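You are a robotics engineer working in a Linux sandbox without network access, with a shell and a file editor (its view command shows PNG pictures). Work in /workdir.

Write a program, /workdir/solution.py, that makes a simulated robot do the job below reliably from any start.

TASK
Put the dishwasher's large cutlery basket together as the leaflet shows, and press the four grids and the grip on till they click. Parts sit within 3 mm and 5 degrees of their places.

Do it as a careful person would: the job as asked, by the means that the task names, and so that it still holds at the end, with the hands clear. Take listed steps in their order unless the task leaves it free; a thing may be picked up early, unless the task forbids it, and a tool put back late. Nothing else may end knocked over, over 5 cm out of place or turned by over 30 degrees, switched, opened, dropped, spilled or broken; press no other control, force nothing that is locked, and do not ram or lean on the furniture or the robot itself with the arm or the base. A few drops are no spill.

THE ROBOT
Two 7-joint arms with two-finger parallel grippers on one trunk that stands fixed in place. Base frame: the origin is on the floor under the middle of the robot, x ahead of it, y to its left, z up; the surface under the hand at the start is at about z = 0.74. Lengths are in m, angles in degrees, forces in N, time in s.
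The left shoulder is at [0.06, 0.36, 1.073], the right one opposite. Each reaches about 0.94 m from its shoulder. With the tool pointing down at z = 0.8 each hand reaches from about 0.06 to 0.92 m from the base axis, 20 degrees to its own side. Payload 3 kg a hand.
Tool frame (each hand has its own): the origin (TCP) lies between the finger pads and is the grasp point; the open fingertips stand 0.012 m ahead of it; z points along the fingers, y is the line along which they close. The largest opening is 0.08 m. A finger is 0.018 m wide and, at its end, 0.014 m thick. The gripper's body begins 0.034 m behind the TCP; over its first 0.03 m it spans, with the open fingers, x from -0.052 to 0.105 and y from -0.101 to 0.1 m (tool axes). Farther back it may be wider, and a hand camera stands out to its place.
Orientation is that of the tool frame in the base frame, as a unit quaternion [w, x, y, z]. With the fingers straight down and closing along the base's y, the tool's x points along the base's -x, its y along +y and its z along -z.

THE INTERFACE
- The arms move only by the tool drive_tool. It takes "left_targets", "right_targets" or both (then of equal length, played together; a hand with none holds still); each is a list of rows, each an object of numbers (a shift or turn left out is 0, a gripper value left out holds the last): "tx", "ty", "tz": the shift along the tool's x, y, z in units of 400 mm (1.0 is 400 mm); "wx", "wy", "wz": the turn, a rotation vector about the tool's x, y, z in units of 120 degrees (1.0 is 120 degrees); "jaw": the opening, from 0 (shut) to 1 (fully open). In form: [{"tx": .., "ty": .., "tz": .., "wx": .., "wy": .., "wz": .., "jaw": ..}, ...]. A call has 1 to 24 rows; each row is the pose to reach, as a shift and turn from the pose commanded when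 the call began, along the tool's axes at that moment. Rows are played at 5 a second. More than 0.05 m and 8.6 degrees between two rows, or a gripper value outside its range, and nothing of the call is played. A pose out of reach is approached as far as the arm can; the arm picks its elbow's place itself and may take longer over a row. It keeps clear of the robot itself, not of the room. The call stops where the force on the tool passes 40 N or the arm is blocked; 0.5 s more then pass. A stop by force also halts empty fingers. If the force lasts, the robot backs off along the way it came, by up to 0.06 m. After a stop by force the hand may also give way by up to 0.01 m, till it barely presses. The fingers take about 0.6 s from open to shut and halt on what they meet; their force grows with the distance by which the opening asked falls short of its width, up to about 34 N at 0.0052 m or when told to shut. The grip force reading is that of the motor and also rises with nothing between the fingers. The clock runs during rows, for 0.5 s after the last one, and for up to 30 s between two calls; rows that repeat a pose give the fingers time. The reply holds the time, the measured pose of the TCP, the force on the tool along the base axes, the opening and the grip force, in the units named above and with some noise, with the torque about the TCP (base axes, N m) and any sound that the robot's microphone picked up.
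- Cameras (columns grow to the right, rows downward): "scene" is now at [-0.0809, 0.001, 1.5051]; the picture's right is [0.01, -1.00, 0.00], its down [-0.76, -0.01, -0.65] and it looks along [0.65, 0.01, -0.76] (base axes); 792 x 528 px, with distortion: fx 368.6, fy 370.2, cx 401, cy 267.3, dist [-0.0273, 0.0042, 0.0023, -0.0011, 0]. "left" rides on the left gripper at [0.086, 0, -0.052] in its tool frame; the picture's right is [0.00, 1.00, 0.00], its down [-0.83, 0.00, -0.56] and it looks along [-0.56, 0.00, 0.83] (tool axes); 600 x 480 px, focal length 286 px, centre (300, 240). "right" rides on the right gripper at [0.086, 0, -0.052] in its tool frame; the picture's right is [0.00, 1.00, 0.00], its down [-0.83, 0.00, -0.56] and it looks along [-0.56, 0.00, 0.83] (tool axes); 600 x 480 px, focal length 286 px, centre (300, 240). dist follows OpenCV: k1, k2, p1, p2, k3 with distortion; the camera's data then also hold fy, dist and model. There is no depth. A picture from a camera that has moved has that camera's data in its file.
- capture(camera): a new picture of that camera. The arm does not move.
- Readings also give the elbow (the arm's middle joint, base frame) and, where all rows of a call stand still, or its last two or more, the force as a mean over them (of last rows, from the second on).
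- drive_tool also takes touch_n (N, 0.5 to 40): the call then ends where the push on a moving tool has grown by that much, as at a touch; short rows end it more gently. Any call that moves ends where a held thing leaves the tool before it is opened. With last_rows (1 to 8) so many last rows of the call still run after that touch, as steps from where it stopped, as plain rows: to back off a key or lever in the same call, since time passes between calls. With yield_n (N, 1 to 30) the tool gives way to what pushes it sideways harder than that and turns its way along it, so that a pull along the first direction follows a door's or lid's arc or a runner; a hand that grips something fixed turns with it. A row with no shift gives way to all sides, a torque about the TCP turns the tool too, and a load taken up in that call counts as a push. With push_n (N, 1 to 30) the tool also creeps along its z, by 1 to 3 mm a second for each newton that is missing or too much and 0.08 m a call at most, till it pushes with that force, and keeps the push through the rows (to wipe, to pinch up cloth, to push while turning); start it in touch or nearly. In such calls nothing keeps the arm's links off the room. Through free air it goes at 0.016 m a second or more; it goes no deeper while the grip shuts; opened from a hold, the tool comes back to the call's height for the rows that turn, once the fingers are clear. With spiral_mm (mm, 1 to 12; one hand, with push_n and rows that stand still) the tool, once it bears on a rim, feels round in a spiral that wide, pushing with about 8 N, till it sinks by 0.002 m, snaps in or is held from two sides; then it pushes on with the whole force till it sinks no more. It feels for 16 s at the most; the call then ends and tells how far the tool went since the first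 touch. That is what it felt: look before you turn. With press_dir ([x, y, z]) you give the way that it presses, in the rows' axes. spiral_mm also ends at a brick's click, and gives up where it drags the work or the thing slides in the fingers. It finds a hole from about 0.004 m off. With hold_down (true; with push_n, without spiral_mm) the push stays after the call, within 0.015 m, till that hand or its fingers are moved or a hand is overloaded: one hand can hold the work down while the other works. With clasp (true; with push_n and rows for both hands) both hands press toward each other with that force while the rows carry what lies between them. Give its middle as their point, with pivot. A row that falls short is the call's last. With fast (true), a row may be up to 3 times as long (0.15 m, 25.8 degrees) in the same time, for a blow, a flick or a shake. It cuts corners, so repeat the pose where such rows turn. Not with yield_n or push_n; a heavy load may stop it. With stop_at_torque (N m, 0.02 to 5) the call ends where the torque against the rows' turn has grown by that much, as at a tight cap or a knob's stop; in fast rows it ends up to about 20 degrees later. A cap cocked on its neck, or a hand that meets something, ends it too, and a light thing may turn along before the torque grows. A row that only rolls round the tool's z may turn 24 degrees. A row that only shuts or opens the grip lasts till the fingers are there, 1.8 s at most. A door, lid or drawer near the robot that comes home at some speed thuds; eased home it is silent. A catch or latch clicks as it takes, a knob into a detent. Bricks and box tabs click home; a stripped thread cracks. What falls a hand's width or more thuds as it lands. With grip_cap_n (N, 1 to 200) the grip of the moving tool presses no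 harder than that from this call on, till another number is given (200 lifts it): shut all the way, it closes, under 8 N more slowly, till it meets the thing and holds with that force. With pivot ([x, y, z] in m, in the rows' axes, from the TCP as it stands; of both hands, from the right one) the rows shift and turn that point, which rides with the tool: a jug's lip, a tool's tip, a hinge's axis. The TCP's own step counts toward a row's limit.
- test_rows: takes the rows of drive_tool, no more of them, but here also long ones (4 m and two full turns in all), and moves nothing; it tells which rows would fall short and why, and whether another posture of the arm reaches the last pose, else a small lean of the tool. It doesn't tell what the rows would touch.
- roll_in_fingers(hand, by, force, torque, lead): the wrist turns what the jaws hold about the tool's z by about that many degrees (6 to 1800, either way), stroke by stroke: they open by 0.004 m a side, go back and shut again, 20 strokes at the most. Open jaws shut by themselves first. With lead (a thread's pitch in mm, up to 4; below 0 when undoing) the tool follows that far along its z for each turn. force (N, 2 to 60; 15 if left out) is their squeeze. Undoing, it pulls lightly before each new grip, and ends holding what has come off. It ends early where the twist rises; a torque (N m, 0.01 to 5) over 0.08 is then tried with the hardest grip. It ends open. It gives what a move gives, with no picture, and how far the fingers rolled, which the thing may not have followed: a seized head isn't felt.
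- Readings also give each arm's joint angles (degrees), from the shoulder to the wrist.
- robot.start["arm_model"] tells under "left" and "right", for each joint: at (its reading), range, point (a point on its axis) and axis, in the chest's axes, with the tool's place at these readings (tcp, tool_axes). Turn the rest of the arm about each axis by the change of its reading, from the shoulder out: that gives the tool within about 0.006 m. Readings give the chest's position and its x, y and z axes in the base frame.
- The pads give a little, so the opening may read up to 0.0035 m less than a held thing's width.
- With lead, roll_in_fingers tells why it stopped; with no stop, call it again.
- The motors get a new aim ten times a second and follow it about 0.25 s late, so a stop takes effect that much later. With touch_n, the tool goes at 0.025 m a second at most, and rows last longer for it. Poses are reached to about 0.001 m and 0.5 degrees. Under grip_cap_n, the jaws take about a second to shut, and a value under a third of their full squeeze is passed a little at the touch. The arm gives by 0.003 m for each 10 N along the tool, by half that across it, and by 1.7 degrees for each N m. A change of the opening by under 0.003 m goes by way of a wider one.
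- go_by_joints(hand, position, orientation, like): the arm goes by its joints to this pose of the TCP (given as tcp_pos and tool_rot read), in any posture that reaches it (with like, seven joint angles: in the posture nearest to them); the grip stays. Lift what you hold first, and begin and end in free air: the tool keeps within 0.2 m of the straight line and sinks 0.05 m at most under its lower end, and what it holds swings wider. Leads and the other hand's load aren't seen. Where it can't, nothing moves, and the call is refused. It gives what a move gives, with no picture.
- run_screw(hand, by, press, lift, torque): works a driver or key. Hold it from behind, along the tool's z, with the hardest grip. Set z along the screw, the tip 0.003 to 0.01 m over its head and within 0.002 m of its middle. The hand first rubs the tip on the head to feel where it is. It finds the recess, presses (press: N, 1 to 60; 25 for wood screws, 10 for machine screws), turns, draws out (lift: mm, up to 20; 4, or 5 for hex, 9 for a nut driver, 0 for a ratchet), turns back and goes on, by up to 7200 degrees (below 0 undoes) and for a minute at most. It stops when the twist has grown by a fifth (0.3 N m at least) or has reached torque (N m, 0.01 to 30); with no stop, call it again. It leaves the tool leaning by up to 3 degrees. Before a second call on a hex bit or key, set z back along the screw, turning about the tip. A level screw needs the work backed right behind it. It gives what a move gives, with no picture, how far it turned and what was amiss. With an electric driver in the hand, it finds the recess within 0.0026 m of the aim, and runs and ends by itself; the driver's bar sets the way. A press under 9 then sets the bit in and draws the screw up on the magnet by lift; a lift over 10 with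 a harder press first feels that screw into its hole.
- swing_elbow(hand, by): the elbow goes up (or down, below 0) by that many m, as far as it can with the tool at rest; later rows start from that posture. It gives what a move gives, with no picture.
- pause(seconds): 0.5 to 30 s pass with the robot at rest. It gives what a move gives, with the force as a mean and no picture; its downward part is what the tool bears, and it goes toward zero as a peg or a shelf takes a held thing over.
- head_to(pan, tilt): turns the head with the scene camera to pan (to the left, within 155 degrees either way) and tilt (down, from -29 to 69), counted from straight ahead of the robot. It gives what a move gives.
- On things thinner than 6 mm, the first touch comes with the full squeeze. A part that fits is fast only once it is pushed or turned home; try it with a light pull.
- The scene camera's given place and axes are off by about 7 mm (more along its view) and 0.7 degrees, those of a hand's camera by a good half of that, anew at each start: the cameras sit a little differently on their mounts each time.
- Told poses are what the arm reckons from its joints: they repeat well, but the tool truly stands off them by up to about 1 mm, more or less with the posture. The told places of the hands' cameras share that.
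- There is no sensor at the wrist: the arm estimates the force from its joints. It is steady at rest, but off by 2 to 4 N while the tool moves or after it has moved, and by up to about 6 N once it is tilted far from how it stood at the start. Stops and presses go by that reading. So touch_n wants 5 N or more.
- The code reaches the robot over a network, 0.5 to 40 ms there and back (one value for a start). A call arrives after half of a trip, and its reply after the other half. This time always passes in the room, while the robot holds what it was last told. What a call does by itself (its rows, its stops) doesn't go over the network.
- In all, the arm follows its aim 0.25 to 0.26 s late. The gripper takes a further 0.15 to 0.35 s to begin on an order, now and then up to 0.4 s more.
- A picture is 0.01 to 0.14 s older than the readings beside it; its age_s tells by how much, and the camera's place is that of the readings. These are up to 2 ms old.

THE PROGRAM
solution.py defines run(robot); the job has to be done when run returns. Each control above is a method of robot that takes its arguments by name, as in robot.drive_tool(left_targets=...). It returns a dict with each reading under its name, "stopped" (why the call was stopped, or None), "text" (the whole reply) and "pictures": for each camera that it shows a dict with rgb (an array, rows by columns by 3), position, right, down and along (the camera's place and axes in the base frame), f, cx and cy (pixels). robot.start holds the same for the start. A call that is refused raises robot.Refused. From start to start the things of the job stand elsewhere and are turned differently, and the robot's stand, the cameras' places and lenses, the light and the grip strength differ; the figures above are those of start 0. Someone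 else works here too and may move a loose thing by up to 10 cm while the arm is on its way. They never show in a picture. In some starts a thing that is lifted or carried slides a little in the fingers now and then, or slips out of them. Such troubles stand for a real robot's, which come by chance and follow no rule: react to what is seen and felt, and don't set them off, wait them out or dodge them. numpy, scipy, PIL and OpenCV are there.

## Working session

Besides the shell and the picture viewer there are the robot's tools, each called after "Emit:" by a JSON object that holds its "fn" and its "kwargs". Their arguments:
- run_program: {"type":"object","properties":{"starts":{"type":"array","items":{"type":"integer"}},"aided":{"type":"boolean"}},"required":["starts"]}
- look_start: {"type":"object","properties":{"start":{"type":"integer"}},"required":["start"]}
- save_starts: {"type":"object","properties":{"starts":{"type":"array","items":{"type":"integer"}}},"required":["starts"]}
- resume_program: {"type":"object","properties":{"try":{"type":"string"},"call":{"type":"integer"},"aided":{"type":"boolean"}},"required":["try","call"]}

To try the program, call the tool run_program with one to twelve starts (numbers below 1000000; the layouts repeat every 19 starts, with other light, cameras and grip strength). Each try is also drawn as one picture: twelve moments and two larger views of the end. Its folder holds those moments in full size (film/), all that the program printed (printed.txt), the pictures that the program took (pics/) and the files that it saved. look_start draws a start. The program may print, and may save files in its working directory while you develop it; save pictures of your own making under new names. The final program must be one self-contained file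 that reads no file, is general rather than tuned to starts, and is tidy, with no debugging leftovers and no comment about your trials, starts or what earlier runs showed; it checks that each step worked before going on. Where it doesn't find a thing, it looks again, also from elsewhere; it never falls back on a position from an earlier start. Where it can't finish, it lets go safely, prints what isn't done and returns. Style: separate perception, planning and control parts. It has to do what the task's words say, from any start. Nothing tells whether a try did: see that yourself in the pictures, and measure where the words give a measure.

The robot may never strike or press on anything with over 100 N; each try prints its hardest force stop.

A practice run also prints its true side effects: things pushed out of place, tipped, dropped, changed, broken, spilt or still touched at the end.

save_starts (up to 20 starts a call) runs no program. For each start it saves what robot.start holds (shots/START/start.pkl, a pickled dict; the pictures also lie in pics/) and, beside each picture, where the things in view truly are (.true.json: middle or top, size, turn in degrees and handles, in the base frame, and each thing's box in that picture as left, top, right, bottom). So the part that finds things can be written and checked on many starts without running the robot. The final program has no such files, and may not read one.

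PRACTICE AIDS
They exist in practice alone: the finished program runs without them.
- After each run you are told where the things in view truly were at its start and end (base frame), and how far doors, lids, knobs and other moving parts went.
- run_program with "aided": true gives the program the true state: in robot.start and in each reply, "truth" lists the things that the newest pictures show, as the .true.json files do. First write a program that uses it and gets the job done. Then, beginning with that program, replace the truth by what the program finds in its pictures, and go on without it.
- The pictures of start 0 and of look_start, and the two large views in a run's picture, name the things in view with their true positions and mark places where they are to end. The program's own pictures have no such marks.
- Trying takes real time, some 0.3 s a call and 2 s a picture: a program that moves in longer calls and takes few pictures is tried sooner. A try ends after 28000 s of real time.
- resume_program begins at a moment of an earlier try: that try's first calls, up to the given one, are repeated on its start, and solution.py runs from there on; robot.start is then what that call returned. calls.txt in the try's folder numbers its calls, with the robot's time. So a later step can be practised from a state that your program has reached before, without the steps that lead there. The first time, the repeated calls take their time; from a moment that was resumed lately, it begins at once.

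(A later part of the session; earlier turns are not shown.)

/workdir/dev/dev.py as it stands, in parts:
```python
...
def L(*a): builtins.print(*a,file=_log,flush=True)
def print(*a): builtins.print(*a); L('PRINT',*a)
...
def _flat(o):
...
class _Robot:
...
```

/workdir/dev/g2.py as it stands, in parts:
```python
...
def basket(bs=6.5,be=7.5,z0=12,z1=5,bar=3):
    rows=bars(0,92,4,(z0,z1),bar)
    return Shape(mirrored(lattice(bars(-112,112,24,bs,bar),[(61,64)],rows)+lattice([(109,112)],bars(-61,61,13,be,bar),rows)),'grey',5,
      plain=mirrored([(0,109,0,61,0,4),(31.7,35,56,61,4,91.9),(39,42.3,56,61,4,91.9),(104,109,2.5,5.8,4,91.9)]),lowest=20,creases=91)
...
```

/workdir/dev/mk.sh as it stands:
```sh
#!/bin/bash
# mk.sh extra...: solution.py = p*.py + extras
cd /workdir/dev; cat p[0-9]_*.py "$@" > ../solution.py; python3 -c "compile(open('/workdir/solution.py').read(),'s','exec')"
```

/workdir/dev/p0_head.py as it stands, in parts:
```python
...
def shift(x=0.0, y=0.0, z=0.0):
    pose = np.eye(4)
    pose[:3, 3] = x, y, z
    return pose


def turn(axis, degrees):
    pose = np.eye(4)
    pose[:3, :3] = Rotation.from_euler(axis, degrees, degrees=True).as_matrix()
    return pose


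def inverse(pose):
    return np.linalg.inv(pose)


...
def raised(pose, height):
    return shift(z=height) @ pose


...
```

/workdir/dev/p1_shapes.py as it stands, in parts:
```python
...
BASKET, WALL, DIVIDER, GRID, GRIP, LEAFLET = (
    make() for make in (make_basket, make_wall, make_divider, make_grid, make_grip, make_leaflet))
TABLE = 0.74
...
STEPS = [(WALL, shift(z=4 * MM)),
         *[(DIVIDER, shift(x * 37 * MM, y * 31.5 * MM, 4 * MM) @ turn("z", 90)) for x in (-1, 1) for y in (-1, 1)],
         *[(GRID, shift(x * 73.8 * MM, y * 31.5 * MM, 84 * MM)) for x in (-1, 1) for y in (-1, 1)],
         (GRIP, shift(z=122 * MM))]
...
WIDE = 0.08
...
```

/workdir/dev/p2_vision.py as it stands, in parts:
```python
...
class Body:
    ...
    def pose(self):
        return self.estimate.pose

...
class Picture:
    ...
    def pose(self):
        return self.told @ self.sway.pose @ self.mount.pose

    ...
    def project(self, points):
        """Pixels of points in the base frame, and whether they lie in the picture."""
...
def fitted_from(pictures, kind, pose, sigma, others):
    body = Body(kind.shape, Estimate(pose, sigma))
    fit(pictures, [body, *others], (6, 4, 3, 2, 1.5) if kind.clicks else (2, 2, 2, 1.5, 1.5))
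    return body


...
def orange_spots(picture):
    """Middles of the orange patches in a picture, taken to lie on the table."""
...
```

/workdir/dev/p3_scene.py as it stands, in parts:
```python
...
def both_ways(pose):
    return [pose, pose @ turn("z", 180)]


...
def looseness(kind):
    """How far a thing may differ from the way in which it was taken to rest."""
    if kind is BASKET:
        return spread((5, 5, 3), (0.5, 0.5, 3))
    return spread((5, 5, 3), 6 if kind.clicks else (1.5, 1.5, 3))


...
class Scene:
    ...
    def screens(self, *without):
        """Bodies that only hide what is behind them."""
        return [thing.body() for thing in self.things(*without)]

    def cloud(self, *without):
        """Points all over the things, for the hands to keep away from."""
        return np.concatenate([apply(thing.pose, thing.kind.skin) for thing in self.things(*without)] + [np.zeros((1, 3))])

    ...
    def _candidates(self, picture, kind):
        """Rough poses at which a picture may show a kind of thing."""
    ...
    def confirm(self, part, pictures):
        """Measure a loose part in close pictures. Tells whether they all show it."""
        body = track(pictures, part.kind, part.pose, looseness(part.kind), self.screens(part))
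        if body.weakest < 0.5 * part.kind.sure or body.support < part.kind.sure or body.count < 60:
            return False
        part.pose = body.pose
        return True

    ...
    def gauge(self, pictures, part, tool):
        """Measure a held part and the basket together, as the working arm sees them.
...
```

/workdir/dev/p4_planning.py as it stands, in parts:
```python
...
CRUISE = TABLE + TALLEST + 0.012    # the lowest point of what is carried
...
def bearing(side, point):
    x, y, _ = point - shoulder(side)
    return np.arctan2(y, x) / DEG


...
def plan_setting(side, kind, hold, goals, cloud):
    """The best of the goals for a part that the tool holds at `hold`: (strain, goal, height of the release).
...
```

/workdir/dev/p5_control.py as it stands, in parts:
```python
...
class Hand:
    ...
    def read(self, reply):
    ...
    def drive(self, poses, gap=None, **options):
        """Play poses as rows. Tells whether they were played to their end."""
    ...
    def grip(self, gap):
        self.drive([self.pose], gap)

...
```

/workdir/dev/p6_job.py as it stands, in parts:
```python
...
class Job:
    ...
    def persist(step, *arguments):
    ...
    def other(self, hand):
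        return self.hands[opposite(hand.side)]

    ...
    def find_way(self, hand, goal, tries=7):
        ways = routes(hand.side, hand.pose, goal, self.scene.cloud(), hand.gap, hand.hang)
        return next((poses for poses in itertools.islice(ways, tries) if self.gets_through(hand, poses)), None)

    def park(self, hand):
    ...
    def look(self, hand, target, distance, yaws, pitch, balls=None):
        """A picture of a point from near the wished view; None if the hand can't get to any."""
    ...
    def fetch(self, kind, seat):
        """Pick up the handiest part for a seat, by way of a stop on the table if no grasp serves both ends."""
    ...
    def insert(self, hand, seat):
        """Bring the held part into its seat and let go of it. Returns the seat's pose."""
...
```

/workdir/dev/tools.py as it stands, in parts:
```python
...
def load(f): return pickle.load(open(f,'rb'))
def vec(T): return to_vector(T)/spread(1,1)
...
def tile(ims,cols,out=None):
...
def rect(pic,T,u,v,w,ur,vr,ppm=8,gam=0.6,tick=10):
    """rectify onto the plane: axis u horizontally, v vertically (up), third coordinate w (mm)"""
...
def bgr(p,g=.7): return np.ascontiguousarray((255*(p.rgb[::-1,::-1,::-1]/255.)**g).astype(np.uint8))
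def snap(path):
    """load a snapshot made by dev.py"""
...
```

```bash
cd /workdir/runs; grep -h calibrate 016_start*/log.txt | cut -c1-200; sed -n '1,/== step 0/p' 016_start50/log.txt | cut -c1-150| grep -v ' test '; sed -n '/== step 2/,/== step 3/p' 016_start50/log.txt | cut -c1-170 | grep -v -E ' test |track| pic ' | sed -n '10,60p'
```

```text
  > calibrate 8.5s True [-0.3   3.68  5.36  0.56  0.13 -0.22] 0.77/0.71/2481 basket [621.1  18.8 740. ] yaw 144.5 lean 0.0 err [-0.9 -0.2  0. ] 0.5
  > calibrate 8.2s True [-1.45  0.68 -1.25  0.12  0.17  0.26] 0.79/0.74/2603 basket [621.5  19.3 740. ] yaw 144.0 lean 0.0 err [-0.5  0.3  0. ] 0.0
  > calibrate 6.6s True [ 0.65  1.49  4.22  0.17  0.34 -0.44] 0.87/0.82/2783 basket [463.6  20.1 740. ] yaw 156.3 lean 0.0 err [ 0.6 -0.9  0. ] 0.3
  > calibrate 7.0s True [-2.17  0.16 -0.29 -0.07  0.13 -0.34] 0.84/0.81/3021 basket [462.3  20.5 740. ] yaw 156.0 lean 0.0 err [-0.7 -0.5  0. ] 0.0
  > calibrate 7.0s True [ 2.58 -1.99  4.11  0.01 -0.31  0.32] 0.82/0.78/2895 basket [535.8  18.  740. ] yaw 28.2 lean 0.0 err [ 0.8 -0.   0. ] 0.2
  > calibrate 7.7s True [ 1.43 -1.64 -0.47  0.28  0.09  0.57] 0.85/0.84/2622 basket [535.6  19.5 740. ] yaw 28.2 lean 0.0 err [0.6 1.5 0. ] 0.2
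  > calibrate 6.6s True [-2.2  -0.78  4.23  0.12  0.33  0.28] 0.84/0.81/2826 basket [649.9 -12.5 740. ] yaw 60.6 lean 0.0 err [-0.1 -0.5  0. ] -0.4
  > calibrate 6.0s True [ 2.27 -5.75  5.69  0.26  0.31 -0.4 ] 0.79/0.56/2529 basket [649.6 -11.  740. ] yaw 60.9 lean 0.0 err [-0.4  1.   0. ] -0.1
  > calibrate 8.3s True [ 0.49 -2.88  1.01  0.4   0.16 -0.53] 0.84/0.80/2697 basket [701.5 -66.9 740. ] yaw 99.3 lean 0.0 err [-0.5 -0.9  0. ] -0.7
  > calibrate 8.1s True [-0.99  0.17 -5.72  0.13  0.38 -0.48] 0.82/0.81/2907 basket [702.1 -66.5 740. ] yaw 99.8 lean 0.0 err [ 0.1 -0.5  0. ] -0.2
  > calibrate 8.2s True [-0.52  2.19  2.54 -0.22  0.12 -0.21] 0.86/0.79/3195 basket [643.5  95.8 740. ] yaw 173.9 lean 0.0 err [-0.5 -0.2  0. ] -0.1
  > calibrate 8.8s True [ 0.46 -0.96  3.02  0.45  0.27  0.11] 0.83/0.81/2985 basket [644.2  96.6 740. ] yaw 174.0 lean 0.0 err [0.2 0.6 0. ] -0.0
  > calibrate 5.9s True [-1.46 -0.52 -2.24  0.07 -0.29  0.02] 0.86/0.81/2864 basket [462.6  83.2 740. ] yaw 104.2 lean 0.0 err [-0.4  0.2  0. ] -0.8
  > calibrate 5.5s True [ 3.38 -0.78  1.65 -0.22  0.11 -0.03] 0.86/0.83/2951 basket [463.4  83.2 740. ] yaw 104.6 lean 0.0 err [0.4 0.2 0. ] -0.4
  > calibrate 8.4s True [-1.5   0.16 -3.6   0.22 -0.07  0.36] 0.74/0.71/2562 basket [749.7 209.  740. ] yaw 112.0 lean 0.0 err [-0.3  2.   0. ] -0.0
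  > calibrate 8.7s True [-3.24  0.9  -0.75  0.48  0.23 -0.6 ] 0.86/0.84/2889 basket [749.8 208.  740. ] yaw 112.5 lean 0.0 err [-0.2  1.   0. ] 0.5
  > calibrate 5.6s True [-1.1  -3.82 -4.44  0.14  0.29 -0.15] 0.87/0.81/3134 basket [597.   89.8 740. ] yaw 171.9 lean 0.0 err [ 1.  -0.2  0. ] -0.1
  > calibrate 6.3s True [-1.24 -2.83 -2.26 -0.16  0.06 -0.43] 0.83/0.78/2905 basket [595.1  90.2 740. ] yaw 171.9 lean 0.0 err [-0.9  0.2  0. ] -0.1
  > calibrate 6.0s True [3.73 3.81 7.52 0.24 0.03 0.04] 0.81/0.78/2866 basket [654. 111. 740.] yaw 82.1 lean 0.0 err [-0.  0.  0.] 0.1
  > calibrate 6.7s True [-0.75 -1.03 -7.42  0.14 -0.1  -0.25] 0.85/0.83/2659 basket [653.8 110.2 740. ] yaw 82.5 lean 0.0 err [-0.2 -0.8  0. ] 0.5
  > calibrate 6.5s True [-2.34  1.98  4.73  0.07  0.22 -0.04] 0.84/0.80/2942 basket [504.2  61.2 740. ] yaw 31.1 lean 0.0 err [ 0.2 -0.8  0. ] 0.1
  > calibrate 6.6s True [ 0.6   3.64 -2.04  0.08 -0.18  0.76] 0.78/0.73/2558 basket [504.5  61.8 740. ] yaw 31.2 lean 0.0 err [ 0.5 -0.2  0. ] 0.2
  > calibrate 5.9s True [ 0.46 -1.25  1.28 -0.17 -0.17  0.2 ] 0.86/0.82/2906 basket [441.5  46.  740. ] yaw 101.1 lean 0.0 err [-0.5 -1.   0. ] 0.1
  > calibrate 6.3s True [-1.86  5.38 -0.8   0.06 -0.6  -0.01] 0.83/0.79/2784 basket [441.3  47.  740. ] yaw 101.5 lean 0.0 err [-0.7 -0.   0. ] 0.5
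   2 l t=2 n=7 p=[ 379.9  519.  1079.9] y=15 l=0 F=[2. 0. 2.] g=79.9  [-46 -36  18  12  65]
   4 r t=5 n=13 p=[ 379.6 -520.3 1080.5] y=-15 l=0 F=[1. 0. 0.] g=79.9  [ -3 -37 -22 -14  66]
   5 pic scene
  > detect 2.2s leaflet
        leaflet [921.2 143.6 738.9] yaw -92.5 lean 30.3 
      track leaflet [ 0.28 -2.79  0.05 -0.1  -0.   -0.15] 0.95/0.95/171
  > measure_leaflet 3.1s leaflet [918.8 143.4 740.4] yaw -92.6 lean 30.4 
   7 r t=12 n=14 p=[ 446.7  -77.2 1060.7] y=20 l=10 F=[-1. -1. -0.] g=79.9  [ 25 -16  11   0  47]
   8 pic right
      track basket [ 2.65 -8.98 -3.65 -0.65 -0.03 -2.36] 0.71/0.71/128
      track basket [-3.94  0.85  9.   -0.01  0.    1.7 ] 0.31/0.31/8
      track basket [ 5.18  0.31 -0.63 -0.34 -0.16  2.97] 0.61/0.61/110
      track basket [ 5.39  3.2  -5.42 -0.05  0.09 -0.09] 0.49/0.49/45
      track basket [ 5.29  5.4   8.63 -0.17  0.01 -0.34] 0.60/0.60/71
   10 r t=28 n=13 p=[ 379.5 -520.2 1079.9] y=-15 l=0 F=[-1.  0. -0.] g=79.9  [ -3 -37 -22 -14  66]
   12 l t=31 n=12 p=[ 416.   139.3 1064.7] y=-10 l=10 F=[ 1. -0.  0.] g=79.9  [-20 -41  50  34  56]
   13 pic left
      track basket [-0.71  2.08  3.29 -0.51 -0.08  1.96] 0.75/0.75/297
      track basket [  0.1  -11.12   0.97  -0.07  -0.25   5.04] 0.41/0.41/130
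      track basket [ 6.95 -1.48  1.09 -0.07  0.8   0.42] 0.62/0.62/185
      track basket [  2.64 -17.32   9.7    0.02  -0.04  -1.19] 0.45/0.45/81
   15 r t=53 n=19 p=[ 687.    -1.5 1035.7] y=40 l=10 F=[-2. -0. -1.] g=79.9  [26 27  4  0 55]
   16 pic right
   18 l t=56 n=11 p=[ 379.1  521.1 1078.1] y=15 l=0 F=[ 1.  1. -1.] g=79.9  [-46 -36  17  12  65]
   20 r t=58 n=9 p=[645.  250.8 948.9] y=10 l=20 F=[-1. -0.  0.] g=79.9  [52 60 -7 -7 56]
   21 pic right
   23 r t=60 n=7 p=[661.9 131.1 925.5] y=40 l=20 F=[-1.  1. -2.] g=79.9  [35 41  5 -5 32]
   24 pic right
   26 r t=62 n=7 p=[772.3  80.3 933.9] y=70 l=25 F=[-1.  0. -0.] g=79.9  [17 57 21 -1 46]
   27 pic right
      track basket [ 3.95  0.39 -3.28 -0.55 -0.04  0.48] 0.73/0.73/556
      track basket [-1.13 -1.93 -1.02 -0.27  0.13 -0.24] 0.77/0.77/760
      track basket [ 1.39  3.06 -0.48 -0.05  0.24 -0.31] 0.71/0.71/683
      track basket [ 1.3   0.2  -1.19 -0.55  0.08  0.44] 0.72/0.72/563
  > calibrate 8.4s True [-1.5   0.16 -3.6   0.22 -0.07  0.36] 0.74/0.71/2562 basket [749.7 209.  740. ] yaw 112.0 lean 0.0 err [-0.3  2.   0. ] -0.0
   29 l t=73 n=9 p=[ 594.9  358.  1037.8] y=-10 l=10 F=[4. 1. 1.] g=79.9  [-36  -6  36   7  43]
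   30 pic left
   32 l t=76 n=12 p=[817.6 284.  956.5] y=-80 l=0 F=[ 2. -0.  1.] g=79.9  [-15  52  35 -28  72]
   33 pic left
   35 r t=81 n=21 p=[ 378.7 -519.4 1081.6] y=-15 l=0 F=[-0.  1.  0.] g=79.9  [-19 -35  -7  -4  65]
   37 l t=84 n=13 p=[631.5 230.9 924.6] y=-10 l=20 F=[ 0. -1.  2.] g=79.9  [-16  15  26 -23  15]
   38 pic left
   40 l t=88 n=13 p=[785.2 109.7 957.8] y=60 l=0 F=[2. 0. 1.] g=79.9  [  9  49  16 -13  70]
   41 pic left
      track basket [-0.4  -1.27  1.09 -0.59  0.01 -0.35] 0.89/0.89/619
      track basket [-2.11 -0.93 -1.27 -0.03  0.3   0.47] 0.84/0.84/778
      track basket [ 2.57 -0.52  1.06 -0.77 -0.09 -0.12] 0.88/0.88/821
      track basket [ 2.56  2.01  0.14 -0.33 -0.49 -0.03] 0.84/0.84/660
  > calibrate 8.7s True [-3.24  0.9  -0.75  0.48  0.23 -0.6 ] 0.86/0.84/2889 basket [749.8 208.  740. ] yaw 112.5 lean 0.0 err [-0.2  1.   0. ] 0.5
      track leaflet [-2.51  3.5   2.59 -0.16 -0.13 -1.19] 0.85/0.72/217
  > measure_leaflet 2.6s leaflet [923.2 145.7 740.9] yaw -93.6 lean 30.6 
== step 0 handle wall call 41 real 297 cpu 55
   109 r t=243 n=19 p=[ 378.1 -518.5 1080.9] y=-15 l=0 F=[-1. -0.  1.] g=79.9  [-24 -35  -2  -1  64]
   111 l t=246 n=14 p=[736.9 161.6 975.2] y=23 l=0 F=[ 2. -2. -1.] g=2.4  [ -4  36  26 -17  63]
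   113 r t=251 n=18 p=[698.3 -38.9 996.7] y=80 l=30 F=[-0.  1. -0.] g=79.9  [10 27 15 28 42]
  > gauge 20.9s True 0.82/0.72/1103 0.67/0.63/240 sway [-0.28  0.51 -2.23 -0.06  0.06 -0.24]
        basket [750.3 208.5 740. ] yaw 113.1 lean 0.0 err [-0.7  0.5  0. ] 0.1
        divider [734.8 160.5 893.4] yaw 23.7 lean 0.6 err [-1.5 -0.8  1.4] 0.7
  > enter correction [ 2.3  -1.12  0.02 -0.03 -0.53 -0.56]
   117 l t=275 n=12 p=[738.  163.4 921.2] y=23 l=0 F=[ 3. -1.  2.] g=2.4 T8 [ -5  40  27 -20  58]
   118 l t=276 n=17 p=[739.2 163.6 915.2] y=22 l=1 F=[ 3. -0.  2.] g=2.4 T8 stopped in row 5 (left hand): the force on the tool changed by as much as was asked; the comma
  > enter divider False [  0.19  -0.05 -90.02   0.07   0.08   0.5 ]
   119 l t=277 n=2 p=[738.3 163.3 927.2] y=22 l=1 F=[1. 0. 2.] g=2.4  [ -5  40  27 -19  59]
   120 l t=278 n=2 p=[739.4 164.4 929.4] y=23 l=1 F=[2. 1. 2.] g=2.4  [ -5  40  27 -19  59]
   122 r t=280 n=4 p=[ 639.7   -3.4 1015.4] y=60 l=25 F=[-0. -2.  0.] g=79.9  [22 17  9 19 31]
  > gauge 15.0s True 0.76/0.60/1023 0.81/0.76/174 sway [-1.16 -0.48 -1.41 -0.17  0.07 -0.03]
        basket [750.4 208.3 740. ] yaw 113.1 lean 0.0 err [-0.6  0.3  0. ] 0.1
        divider [736.5 162.6 846.8] yaw 23.3 lean 0.5 err [-1.1 -0.3  0.8] 0.3
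  > enter correction [-1.56  0.36 -0.    0.01  0.56 -0.19]
   126 l t=296 n=3 p=[737.8 163.1 922.1] y=23 l=0 F=[ 3. -1.  2.] g=2.4 T8 [ -5  40  26 -19  58]
   127 l t=297 n=17 p=[738.2 163.7 914.4] y=23 l=0 F=[ 3. -1.  3.] g=2.4 T8 stopped in row 5 (left hand): the force on the tool changed by as much as was asked; the comma
  > enter divider False [  0.03   0.23 -88.03  -0.26  -0.43  -0.2 ]
   128 l t=298 n=2 p=[737.6 163.7 929.7] y=23 l=0 F=[ 2. -0.  2.] g=2.4  [ -4  39  26 -19  59]
   129 l t=299 n=2 p=[738.5 163.8 929.5] y=22 l=0 F=[ 1. -1.  1.] g=2.4  [ -4  39  26 -19  59]
   131 r t=301 n=6 p=[736.5 -44.2 997.6] y=90 l=30 F=[-2.  0.  0.] g=79.9  [ 8 36 16 24 53]
  > gauge 16.6s True 0.78/0.58/962 0.59/0.54/229 sway [-1.34  1.13 -0.31 -0.19  0.2  -0.19]
        basket [750.1 208.9 740. ] yaw 113.1 lean 0.0 err [-0.9  0.9  0. ] 0.1
        divider [738.8 163.5 846.6] yaw 22.8 lean 1.1 err [0.  0.1 0.6] 0.8
  > enter correction [ 0.79 -0.14  0.02  0.07 -1.04  0.32]
   135 l t=319 n=3 p=[739.1 164.5 921.9] y=23 l=1 F=[ 1. -3. -1.] g=2.4 T8 [ -4  40  26 -18  59]
   136 l t=320 n=17 p=[740.  164.2 915.3] y=23 l=1 F=[ 1. -0. -1.] g=2.4 T8 stopped in row 5 (left hand): the force on the tool changed by as much as was asked; the comma
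  > enter divider False [  1.25  -0.34 -88.84  -0.08  -0.25  -0.15]
   137 l t=321 n=2 p=[739.  164.2 929.4] y=23 l=1 F=[2. 0. 1.] g=2.4  [ -4  40  26 -18  60]
   138 l t=322 n=2 p=[736.8 163.  929.2] y=23 l=1 F=[2. 0. 2.] g=2.4  [ -4  39  26 -18  59]
   140 r t=323 n=3 p=[699.6 -38.2 999. ] y=80 l=30 F=[-1.  0.  1.] g=79.9  [ 9 27 16 27 42]
  > gauge 15.8s True 0.80/0.72/1022 0.58/0.53/207 sway [-1.1   1.01 -1.96 -0.04  0.18 -0.18]
        basket [750.5 208.5 740. ] yaw 113.1 lean 0.0 err [-0.5  0.5  0. ] 0.1
        divider [734.8 160.9 847.9] yaw 22.8 lean 0.4 err [-1.5 -1.   1.9] -0.2
  > enter correction [-0.56 -0.15 -0.01  0.33 -0.29  0.29]
   144 l t=340 n=3 p=[736.7 163.3 920.6] y=23 l=1 F=[2. 1. 2.] g=2.4 T8 [ -4  40  26 -18  59]
   145 l t=344 n=17 p=[736.2 162.4 842.9] y=23 l=2 F=[ 1. -1.  2.] g=2.4 T8 [ -2  47  23 -20  52]
  > enter divider True [  0.69  -0.51 -18.26   0.01   0.11  -0.07]
   146 l t=345 n=1 p=[736.2 162.4 842.9] y=23 l=2 F=[ 1. -1.  2.] g=18.2  [ -2  46  23 -20  52]
   147 l t=346 n=3 p=[736.2 162.8 903.1] y=23 l=2 F=[ 2. -1.  1.] g=18.2  [ -3  41  24 -17  57]
   149 r t=347 n=2 p=[ 703.3  -27.3 1014.5] y=80 l=25 F=[-2. -1. -0.] g=79.9  [13 28 13 20 46]
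  > offset_from_seat 14.5s [ 1.12 -0.16  1.34 -0.06  0.43  0.74]
== step 3 divider call 151 real 943 cpu 204
```

```bash
cd /workdir/runs; grep -E -A2 'detect.*grid|PRINT|== step' 016_start46/log.txt | grep -v -E '^--|track| test ' | cut -c1-120 | sed -n '/step 5/,$p' | head -90 | awk '{printf "%s\n", $0}' | grep -v -E '^ +[0-9]+ (pic|l )' | head -70; ls 016_start46 | grep detect_grid | tr '\n' ' '
```

```text
== step 5 grid call 174 real 796 cpu 121
   176 r t=318 n=12 p=[ 433.3 -380.  1063.3] y=0 l=10 F=[-2.  1. -1.] g=80.1  [-11 -37   8   7  49]
  > detect 0.8s grid
        grid [ 544.7 -514.   741.3] yaw 179.1 lean 6.4 err [-0.7  0.  -2.3] 0.1
        grid [ 552.6 -120.6  738.5] yaw 63.3 lean 1.0 err [ 0.8  1.3 -1. ] 0.3
  > detect 0.6s grid
   185 r t=334 n=9 p=[ 479.3 -438.4  941.4] y=-50 l=5 F=[-1.  0. -1.] g=80.1  [-25 -10  15  -1  33]
== step 6 grid call 205 real 888 cpu 128
   207 r t=369 n=21 p=[ 571.  -471.5  942.3] y=-30 l=5 F=[-1.  0. -1.] g=79.5  [-27   5  14  -4  35]
== step 7 grid call 228 real 949 cpu 132
== step 8 grid call 252 real 1024 cpu 145
   254 r t=443 n=10 p=[ 433.6 -380.3 1063.5] y=0 l=10 F=[-1.  1. -1.] g=79.5  [-36 -42  31  27  55]
  > detect 0.8s grid
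   257 r t=446 n=8 p=[ 587.9 -222.7 1064.4] y=-20 l=10 F=[-2.  0. -2.] g=79.5  [-62 -16  75  13  50]
  > detect 0.7s grid
   260 r t=449 n=10 p=[ 347.  -329.1 1080.9] y=40 l=5 F=[-1.  0. -1.] g=79.5  [-20 -57  21  22  71]
  > detect 0.7s grid
   263 r t=453 n=12 p=[ 327.  -399.3 1082.7] y=-30 l=5 F=[-0.  0. -2.] g=79.5  [-42 -66  29  27  76]
  > detect 0.5s grid
   266 r t=456 n=12 p=[ 553.5 -133.6 1063.5] y=30 l=10 F=[-2.  0. -2.] g=79.5  [-48 -15  70  20  50]
  > detect 0.3s grid
   269 r t=458 n=5 p=[ 447.3  -77.3 1064. ] y=20 l=10 F=[-1. -1. -1.] g=79.5  [-30 -34  62  35  55]
  > detect 0.4s grid
  > detect 0.6s grid
   275 r t=466 n=13 p=[ 382.6 -519.6 1078.8] y=-15 l=0 F=[-1. -0. -2.] g=79.5  [-53 -38  24  16  66]
  > detect 0.8s grid
  > detect 0.4s grid
  > detect 0.2s grid
  > detect 0.3s grid
  > detect 0.0s grid
PRINT Trying again: no grid is to be seen.
== step 8 grid call 290 real 1086 cpu 152
   292 r t=480 n=6 p=[ 433.2 -381.1 1062.9] y=-0 l=10 F=[-2.  0. -1.] g=79.5  [-37 -42  32  28  55]
  > detect 0.8s grid
   295 r t=483 n=8 p=[ 587.1 -222.5 1064.7] y=-20 l=10 F=[-1.  0. -0.] g=79.5  [-63 -17  76  15  51]
  > detect 0.6s grid
   298 r t=486 n=10 p=[ 347.3 -328.  1080.9] y=40 l=5 F=[-1.  1. -1.] g=79.5  [-20 -57  21  23  71]
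  > detect 0.9s grid
   301 r t=490 n=12 p=[ 326.1 -400.3 1082.4] y=-30 l=5 F=[-0.  0. -1.] g=79.5  [-43 -66  29  27  77]
  > detect 0.4s grid
   304 r t=493 n=12 p=[ 553.9 -131.9 1064.4] y=30 l=10 F=[-2. -0. -0.] g=79.5  [-49 -16  71  21  50]
  > detect 0.4s grid
   307 r t=495 n=5 p=[ 447.   -77.2 1063.4] y=20 l=10 F=[-2.  1. -2.] g=79.5  [-30 -35  62  36  55]
  > detect 0.6s grid
  > detect 0.5s grid
   313 r t=503 n=13 p=[ 379.6 -520.6 1080.3] y=-15 l=0 F=[-2.  1. -1.] g=79.5  [-53 -38  24  16  66]
  > detect 0.8s grid
  > detect 0.4s grid
  > detect 0.2s grid
  > detect 0.2s grid
  > detect 0.0s grid
s177_detect_grid.pkl s183_detect_grid.pkl s255_detect_grid.pkl s258_detect_grid.pkl s261_detect_grid.pkl s264_detect_grid.pkl s267_detect_grid.pkl s270_detect_grid.pkl s273_detect_grid.pkl s278_detect_grid.pkl s281_detect_grid.pkl s284_detect_grid.pkl s287_detect_grid.pkl s290_detect_grid.pkl s293_detect_grid.pkl s296_detect_grid.pkl s299_detect_grid.pkl s302_detect_grid.pkl s305_detect_grid.pkl s308_detect_grid.pkl s311_detect_grid.pkl s316_detect_grid.pkl s319_detect_grid.pkl s322_detect_grid.pkl s325_detect_grid.pkl s328_detect_grid.pkl s331_detect_grid.pkl s334_detect_grid.pkl s337_detect_grid.pkl s340_detect_grid.pkl s343_detect_grid.pkl s346_detect_grid.pkl s349_detect_grid.pkl s354_detect_grid.pkl s357_detect_grid.pkl s360_detect_grid.pkl s363_detect_grid.pkl s366_detect_grid.pkl s369_detect_grid.pkl s372_detect_grid.pkl s375_detect_grid.pkl 
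```

```bash
cd /workdir/dev; cat > /tmp/t.py <<'E'
import sys; sys.path.insert(0,'/workdir/dev')
from tools import *
ims=[]
for n in ('255','258','264','375'):
    _,S,p,k=snap('016_start46/s'+n)
    print(n,np.round(orange_spots(p),3).tolist())
    true=shift(.868,-.467,.745)@turn('z',5)
    b=fitted_from([p],GRID,true,looseness(GRID),S.screens()); print('  ',b.support,b.count,vec(b.pose), p.project(true[None,:3,3]))
    c=S._candidates(p,GRID); print('  ',[vec(x)[[0,1,5]].round().tolist() for x in c])
    ims.append(bgr(p))
tile(ims,2,'a')
E
python3 /tmp/t.py
```

```text
255 [[0.501, -0.238], [0.837, -0.078], [0.832, 0.144], [0.867, -0.468], [0.86, 0.096], [0.934, 0.059], [0.972, 0.123]]
   0.9857142857142858 69 [ 868.03 -467.27  744.83    2.25   -1.15    4.67] (array([[258.3 , 303.08]]), array([ True]))
   [[877.0, -468.0, 5.0], [481.0, -228.0, 70.0], [521.0, -248.0, 65.0], [877.0, -443.0, 110.0], [892.0, -493.0, 115.0], [852.0, -463.0, 70.0], [501.0, -238.0, 30.0]]
258 [[0.508, -0.236], [0.789, 0.075], [0.781, -0.125], [0.907, 0.034], [0.937, 0.086], [0.867, -0.467], [1.097, 0.031], [1.084, -0.089]]
   0.9903846153846154 103 [ 866.7  -466.17  744.46    0.45   -2.86    5.34] (array([[230.63, 277.75]]), array([ True]))
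   [[483.0, -226.0, 65.0], [872.0, -472.0, 5.0], [872.0, -452.0, 175.0], [852.0, -472.0, 10.0], [892.0, -457.0, 60.0]]
264 [[0.502, -0.236], [0.862, -0.11], [0.871, -0.467]]
   1.0 33 [ 868.04 -467.45  745.18   -0.71    0.07    5.2 ] (array([[389.21, 335.69]]), array([ True]))
   [[881.0, -467.0, 5.0], [487.0, -226.0, 65.0], [522.0, -246.0, 65.0], [891.0, -492.0, 115.0], [891.0, -442.0, 80.0], [502.0, -246.0, 115.0], [846.0, -477.0, 20.0]]
375 [[0.5, -0.239], [0.868, -0.469], [0.844, -0.083], [0.838, 0.132], [0.942, 0.06], [0.972, 0.117], [1.16, -0.01], [1.178, 0.112], [1.205, 0.323]]
   1.0 92 [ 867.99 -466.92  744.77    1.7    -2.28    5.24] (array([[ 65.16, 277.87]]), array([ True]))
   [[873.0, -469.0, 5.0], [485.0, -229.0, 70.0], [520.0, -244.0, 65.0], [883.0, -489.0, 20.0], [843.0, -474.0, 15.0], [878.0, -444.0, 105.0]]
```

View /workdir/pics/a.png

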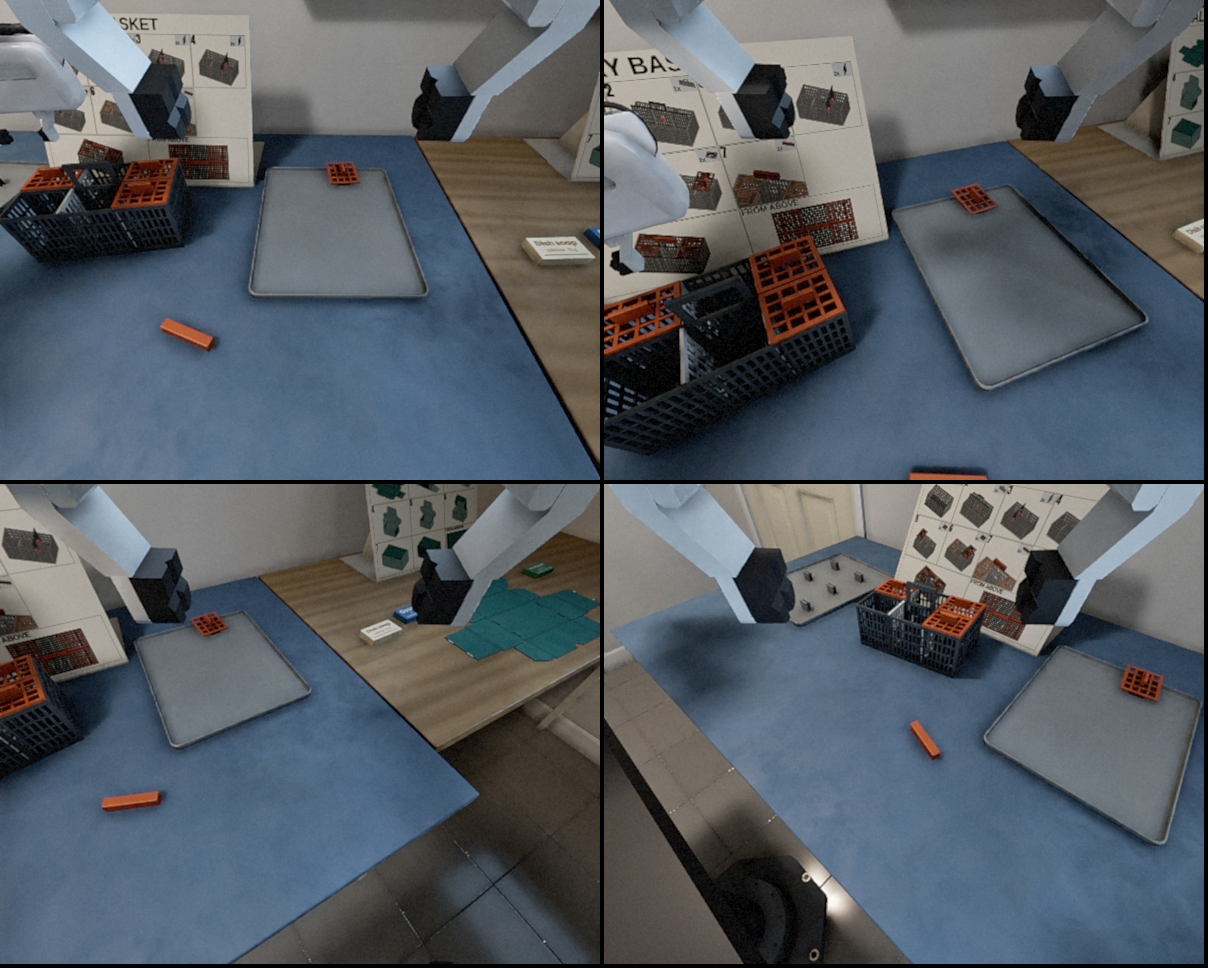

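```bash
cd /workdir/dev; cat > /tmp/t.py <<'E'
import sys; sys.path.insert(0,'/workdir/dev')
from tools import *
ims=[]
fs=sorted(glob.glob('/workdir/runs/016_start51/s*gauge*'))
for f in fs[1:4]:
    _,S,pics,part,tool=snap(f); S.gauge(pics,part,tool)
    ims.append(rect(pics[1],part.pose,0,2,0,(-40,40),(-10,98),5,1.0))
fs=sorted(glob.glob('/workdir/runs/016_start51/s*confirm*'))
_,S,part,pics=snap(fs[2]); S.confirm(part,pics); ims.append(rect(pics[0],part.pose,0,2,0,(-40,40),(-10,98),5,1.0))
tile(ims,4,'a')
E
python3 /tmp/t.py; python3 -c "
import pickle; s=pickle.load(open('/workdir/shots/0/start.pkl','rb')); a=s['arm_model']['left']; print(a.keys()); print([(j['at'],j['range']) for j in a['joints']] if 'joints' in a else a)"
```

```text
dict_keys(['at', 'range', 'point', 'axis', 'slides', 'tcp', 'tool_axes'])
{'at': [5.04, 2.57, 3.61, 113.98, -0.21, 63.47, 8.66], 'range': [[-164.0, 164.0], [-99.0, 99.0], [-164.0, 164.0], [6.0, 174.0], [-164.0, 164.0], [-33.0, 179.0], [-209.0, 119.0]], 'point': [[0.06, 0.36, 0.0], [0.06, 0.36, 0.0], [0.0741, 0.3588, 0.3157], [0.1556, 0.3463, 0.312], [0.5316, 0.2888, 0.2142], [0.5316, 0.2888, 0.2142], [0.6186, 0.2755, 0.1072]], 'axis': [[0.0, 0.0, -1.0], [0.0879, 0.9961, 0.0], [-0.0446, 0.0039, -0.999], [0.1505, 0.9886, -0.0028], [-0.8842, 0.1358, 0.4469], [0.152, 0.9884, 0.0004], [0.0002, -0.0004, 1.0]], 'slides': [False, False, False, False, False, False, False], 'tcp': [0.6185, 0.2756, 0.0072], 'tool_axes': [[-1.0, 0.0014, 0.0002], [0.0014, 1.0, 0.0004], [-0.0002, 0.0004, -1.0]]}
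```

View /workdir/pics/a.png

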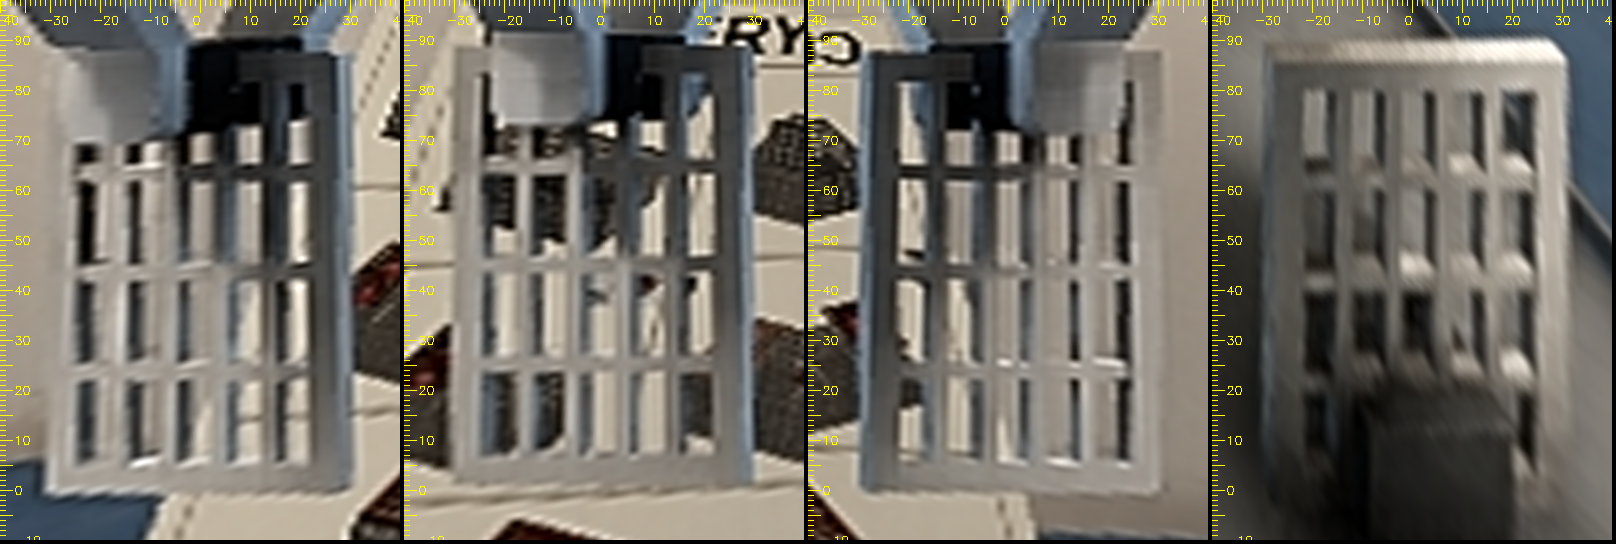

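```bash
cd /workdir/dev; cat > e9.py <<'E'

# drop experiment
def emulate_slip(hand, poses, j):
    """play poses up to j, open, go on 4 rows, shut"""
    while j > 18:
        hand.drive(poses[:12]); poses, j = poses[12:], j - 12
    batch = (list(poses) + [poses[-1]] * 6)[:j + 5]
    rows = hand.rows(batch); r = rows[hand.side + '_targets']
    r[j]['jaw'] = (hand.gap + 0.005) / WIDE
    hand.load = None
    hand.read(hand.robot.drive_tool(**rows)); hand.grip(0)
    return batch[j]

def run(robot):
    job = Job(_Robot(robot)); rng = np.random.default_rng(int(abs(robot.start['left_tcp_pos'][0]) * 1e6 + robot.start['pictures']['left']['rgb'].sum()))
    job.persist(job.get_ready); out = []
    first = rng.random() < 0.5
    for n, (kind, seat) in enumerate(STEPS):
        try:
            if kind is WALL and first:
                job.persist(job.fit_part, kind, seat); continue
            hand = job.fetch(kind, seat)
            _, goal, _ = plan_setting(hand.side, kind, hand.hold, both_ways(job.scene.basket.pose @ seat), job.scene.cloud())
            job.park(job.other(hand))
            poses = job.find_way(hand, raised(goal @ hand.hold, CRUISE - goal[2, 3]))
            j = int(rng.integers(0, len(poses))); hold = hand.hold
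            at = emulate_slip(hand, poses, j) @ inverse(hold)
            where = np.r_[(at[:2, 3] + hand.pose[:2, 3]) / 2, TABLE]
            pic = job.look(hand, where, 0.36, [bearing(hand.side, where)], 5)
            pickle.dump(_flat(['drop', job.scene, pic, kind, at]), open('d%d.pkl' % n, 'wb')); pickle.dump(_st['truth'], open('dt%d.pkl' % n, 'wb'))
            L('DROP', n, kind.name, j, len(poses), vec(at)[:3], _st['n'])
        except Trouble as e:
            L('TROUBLE', n, e)
E
./mk.sh dev.py e9.py
```

```text
(no output)
```

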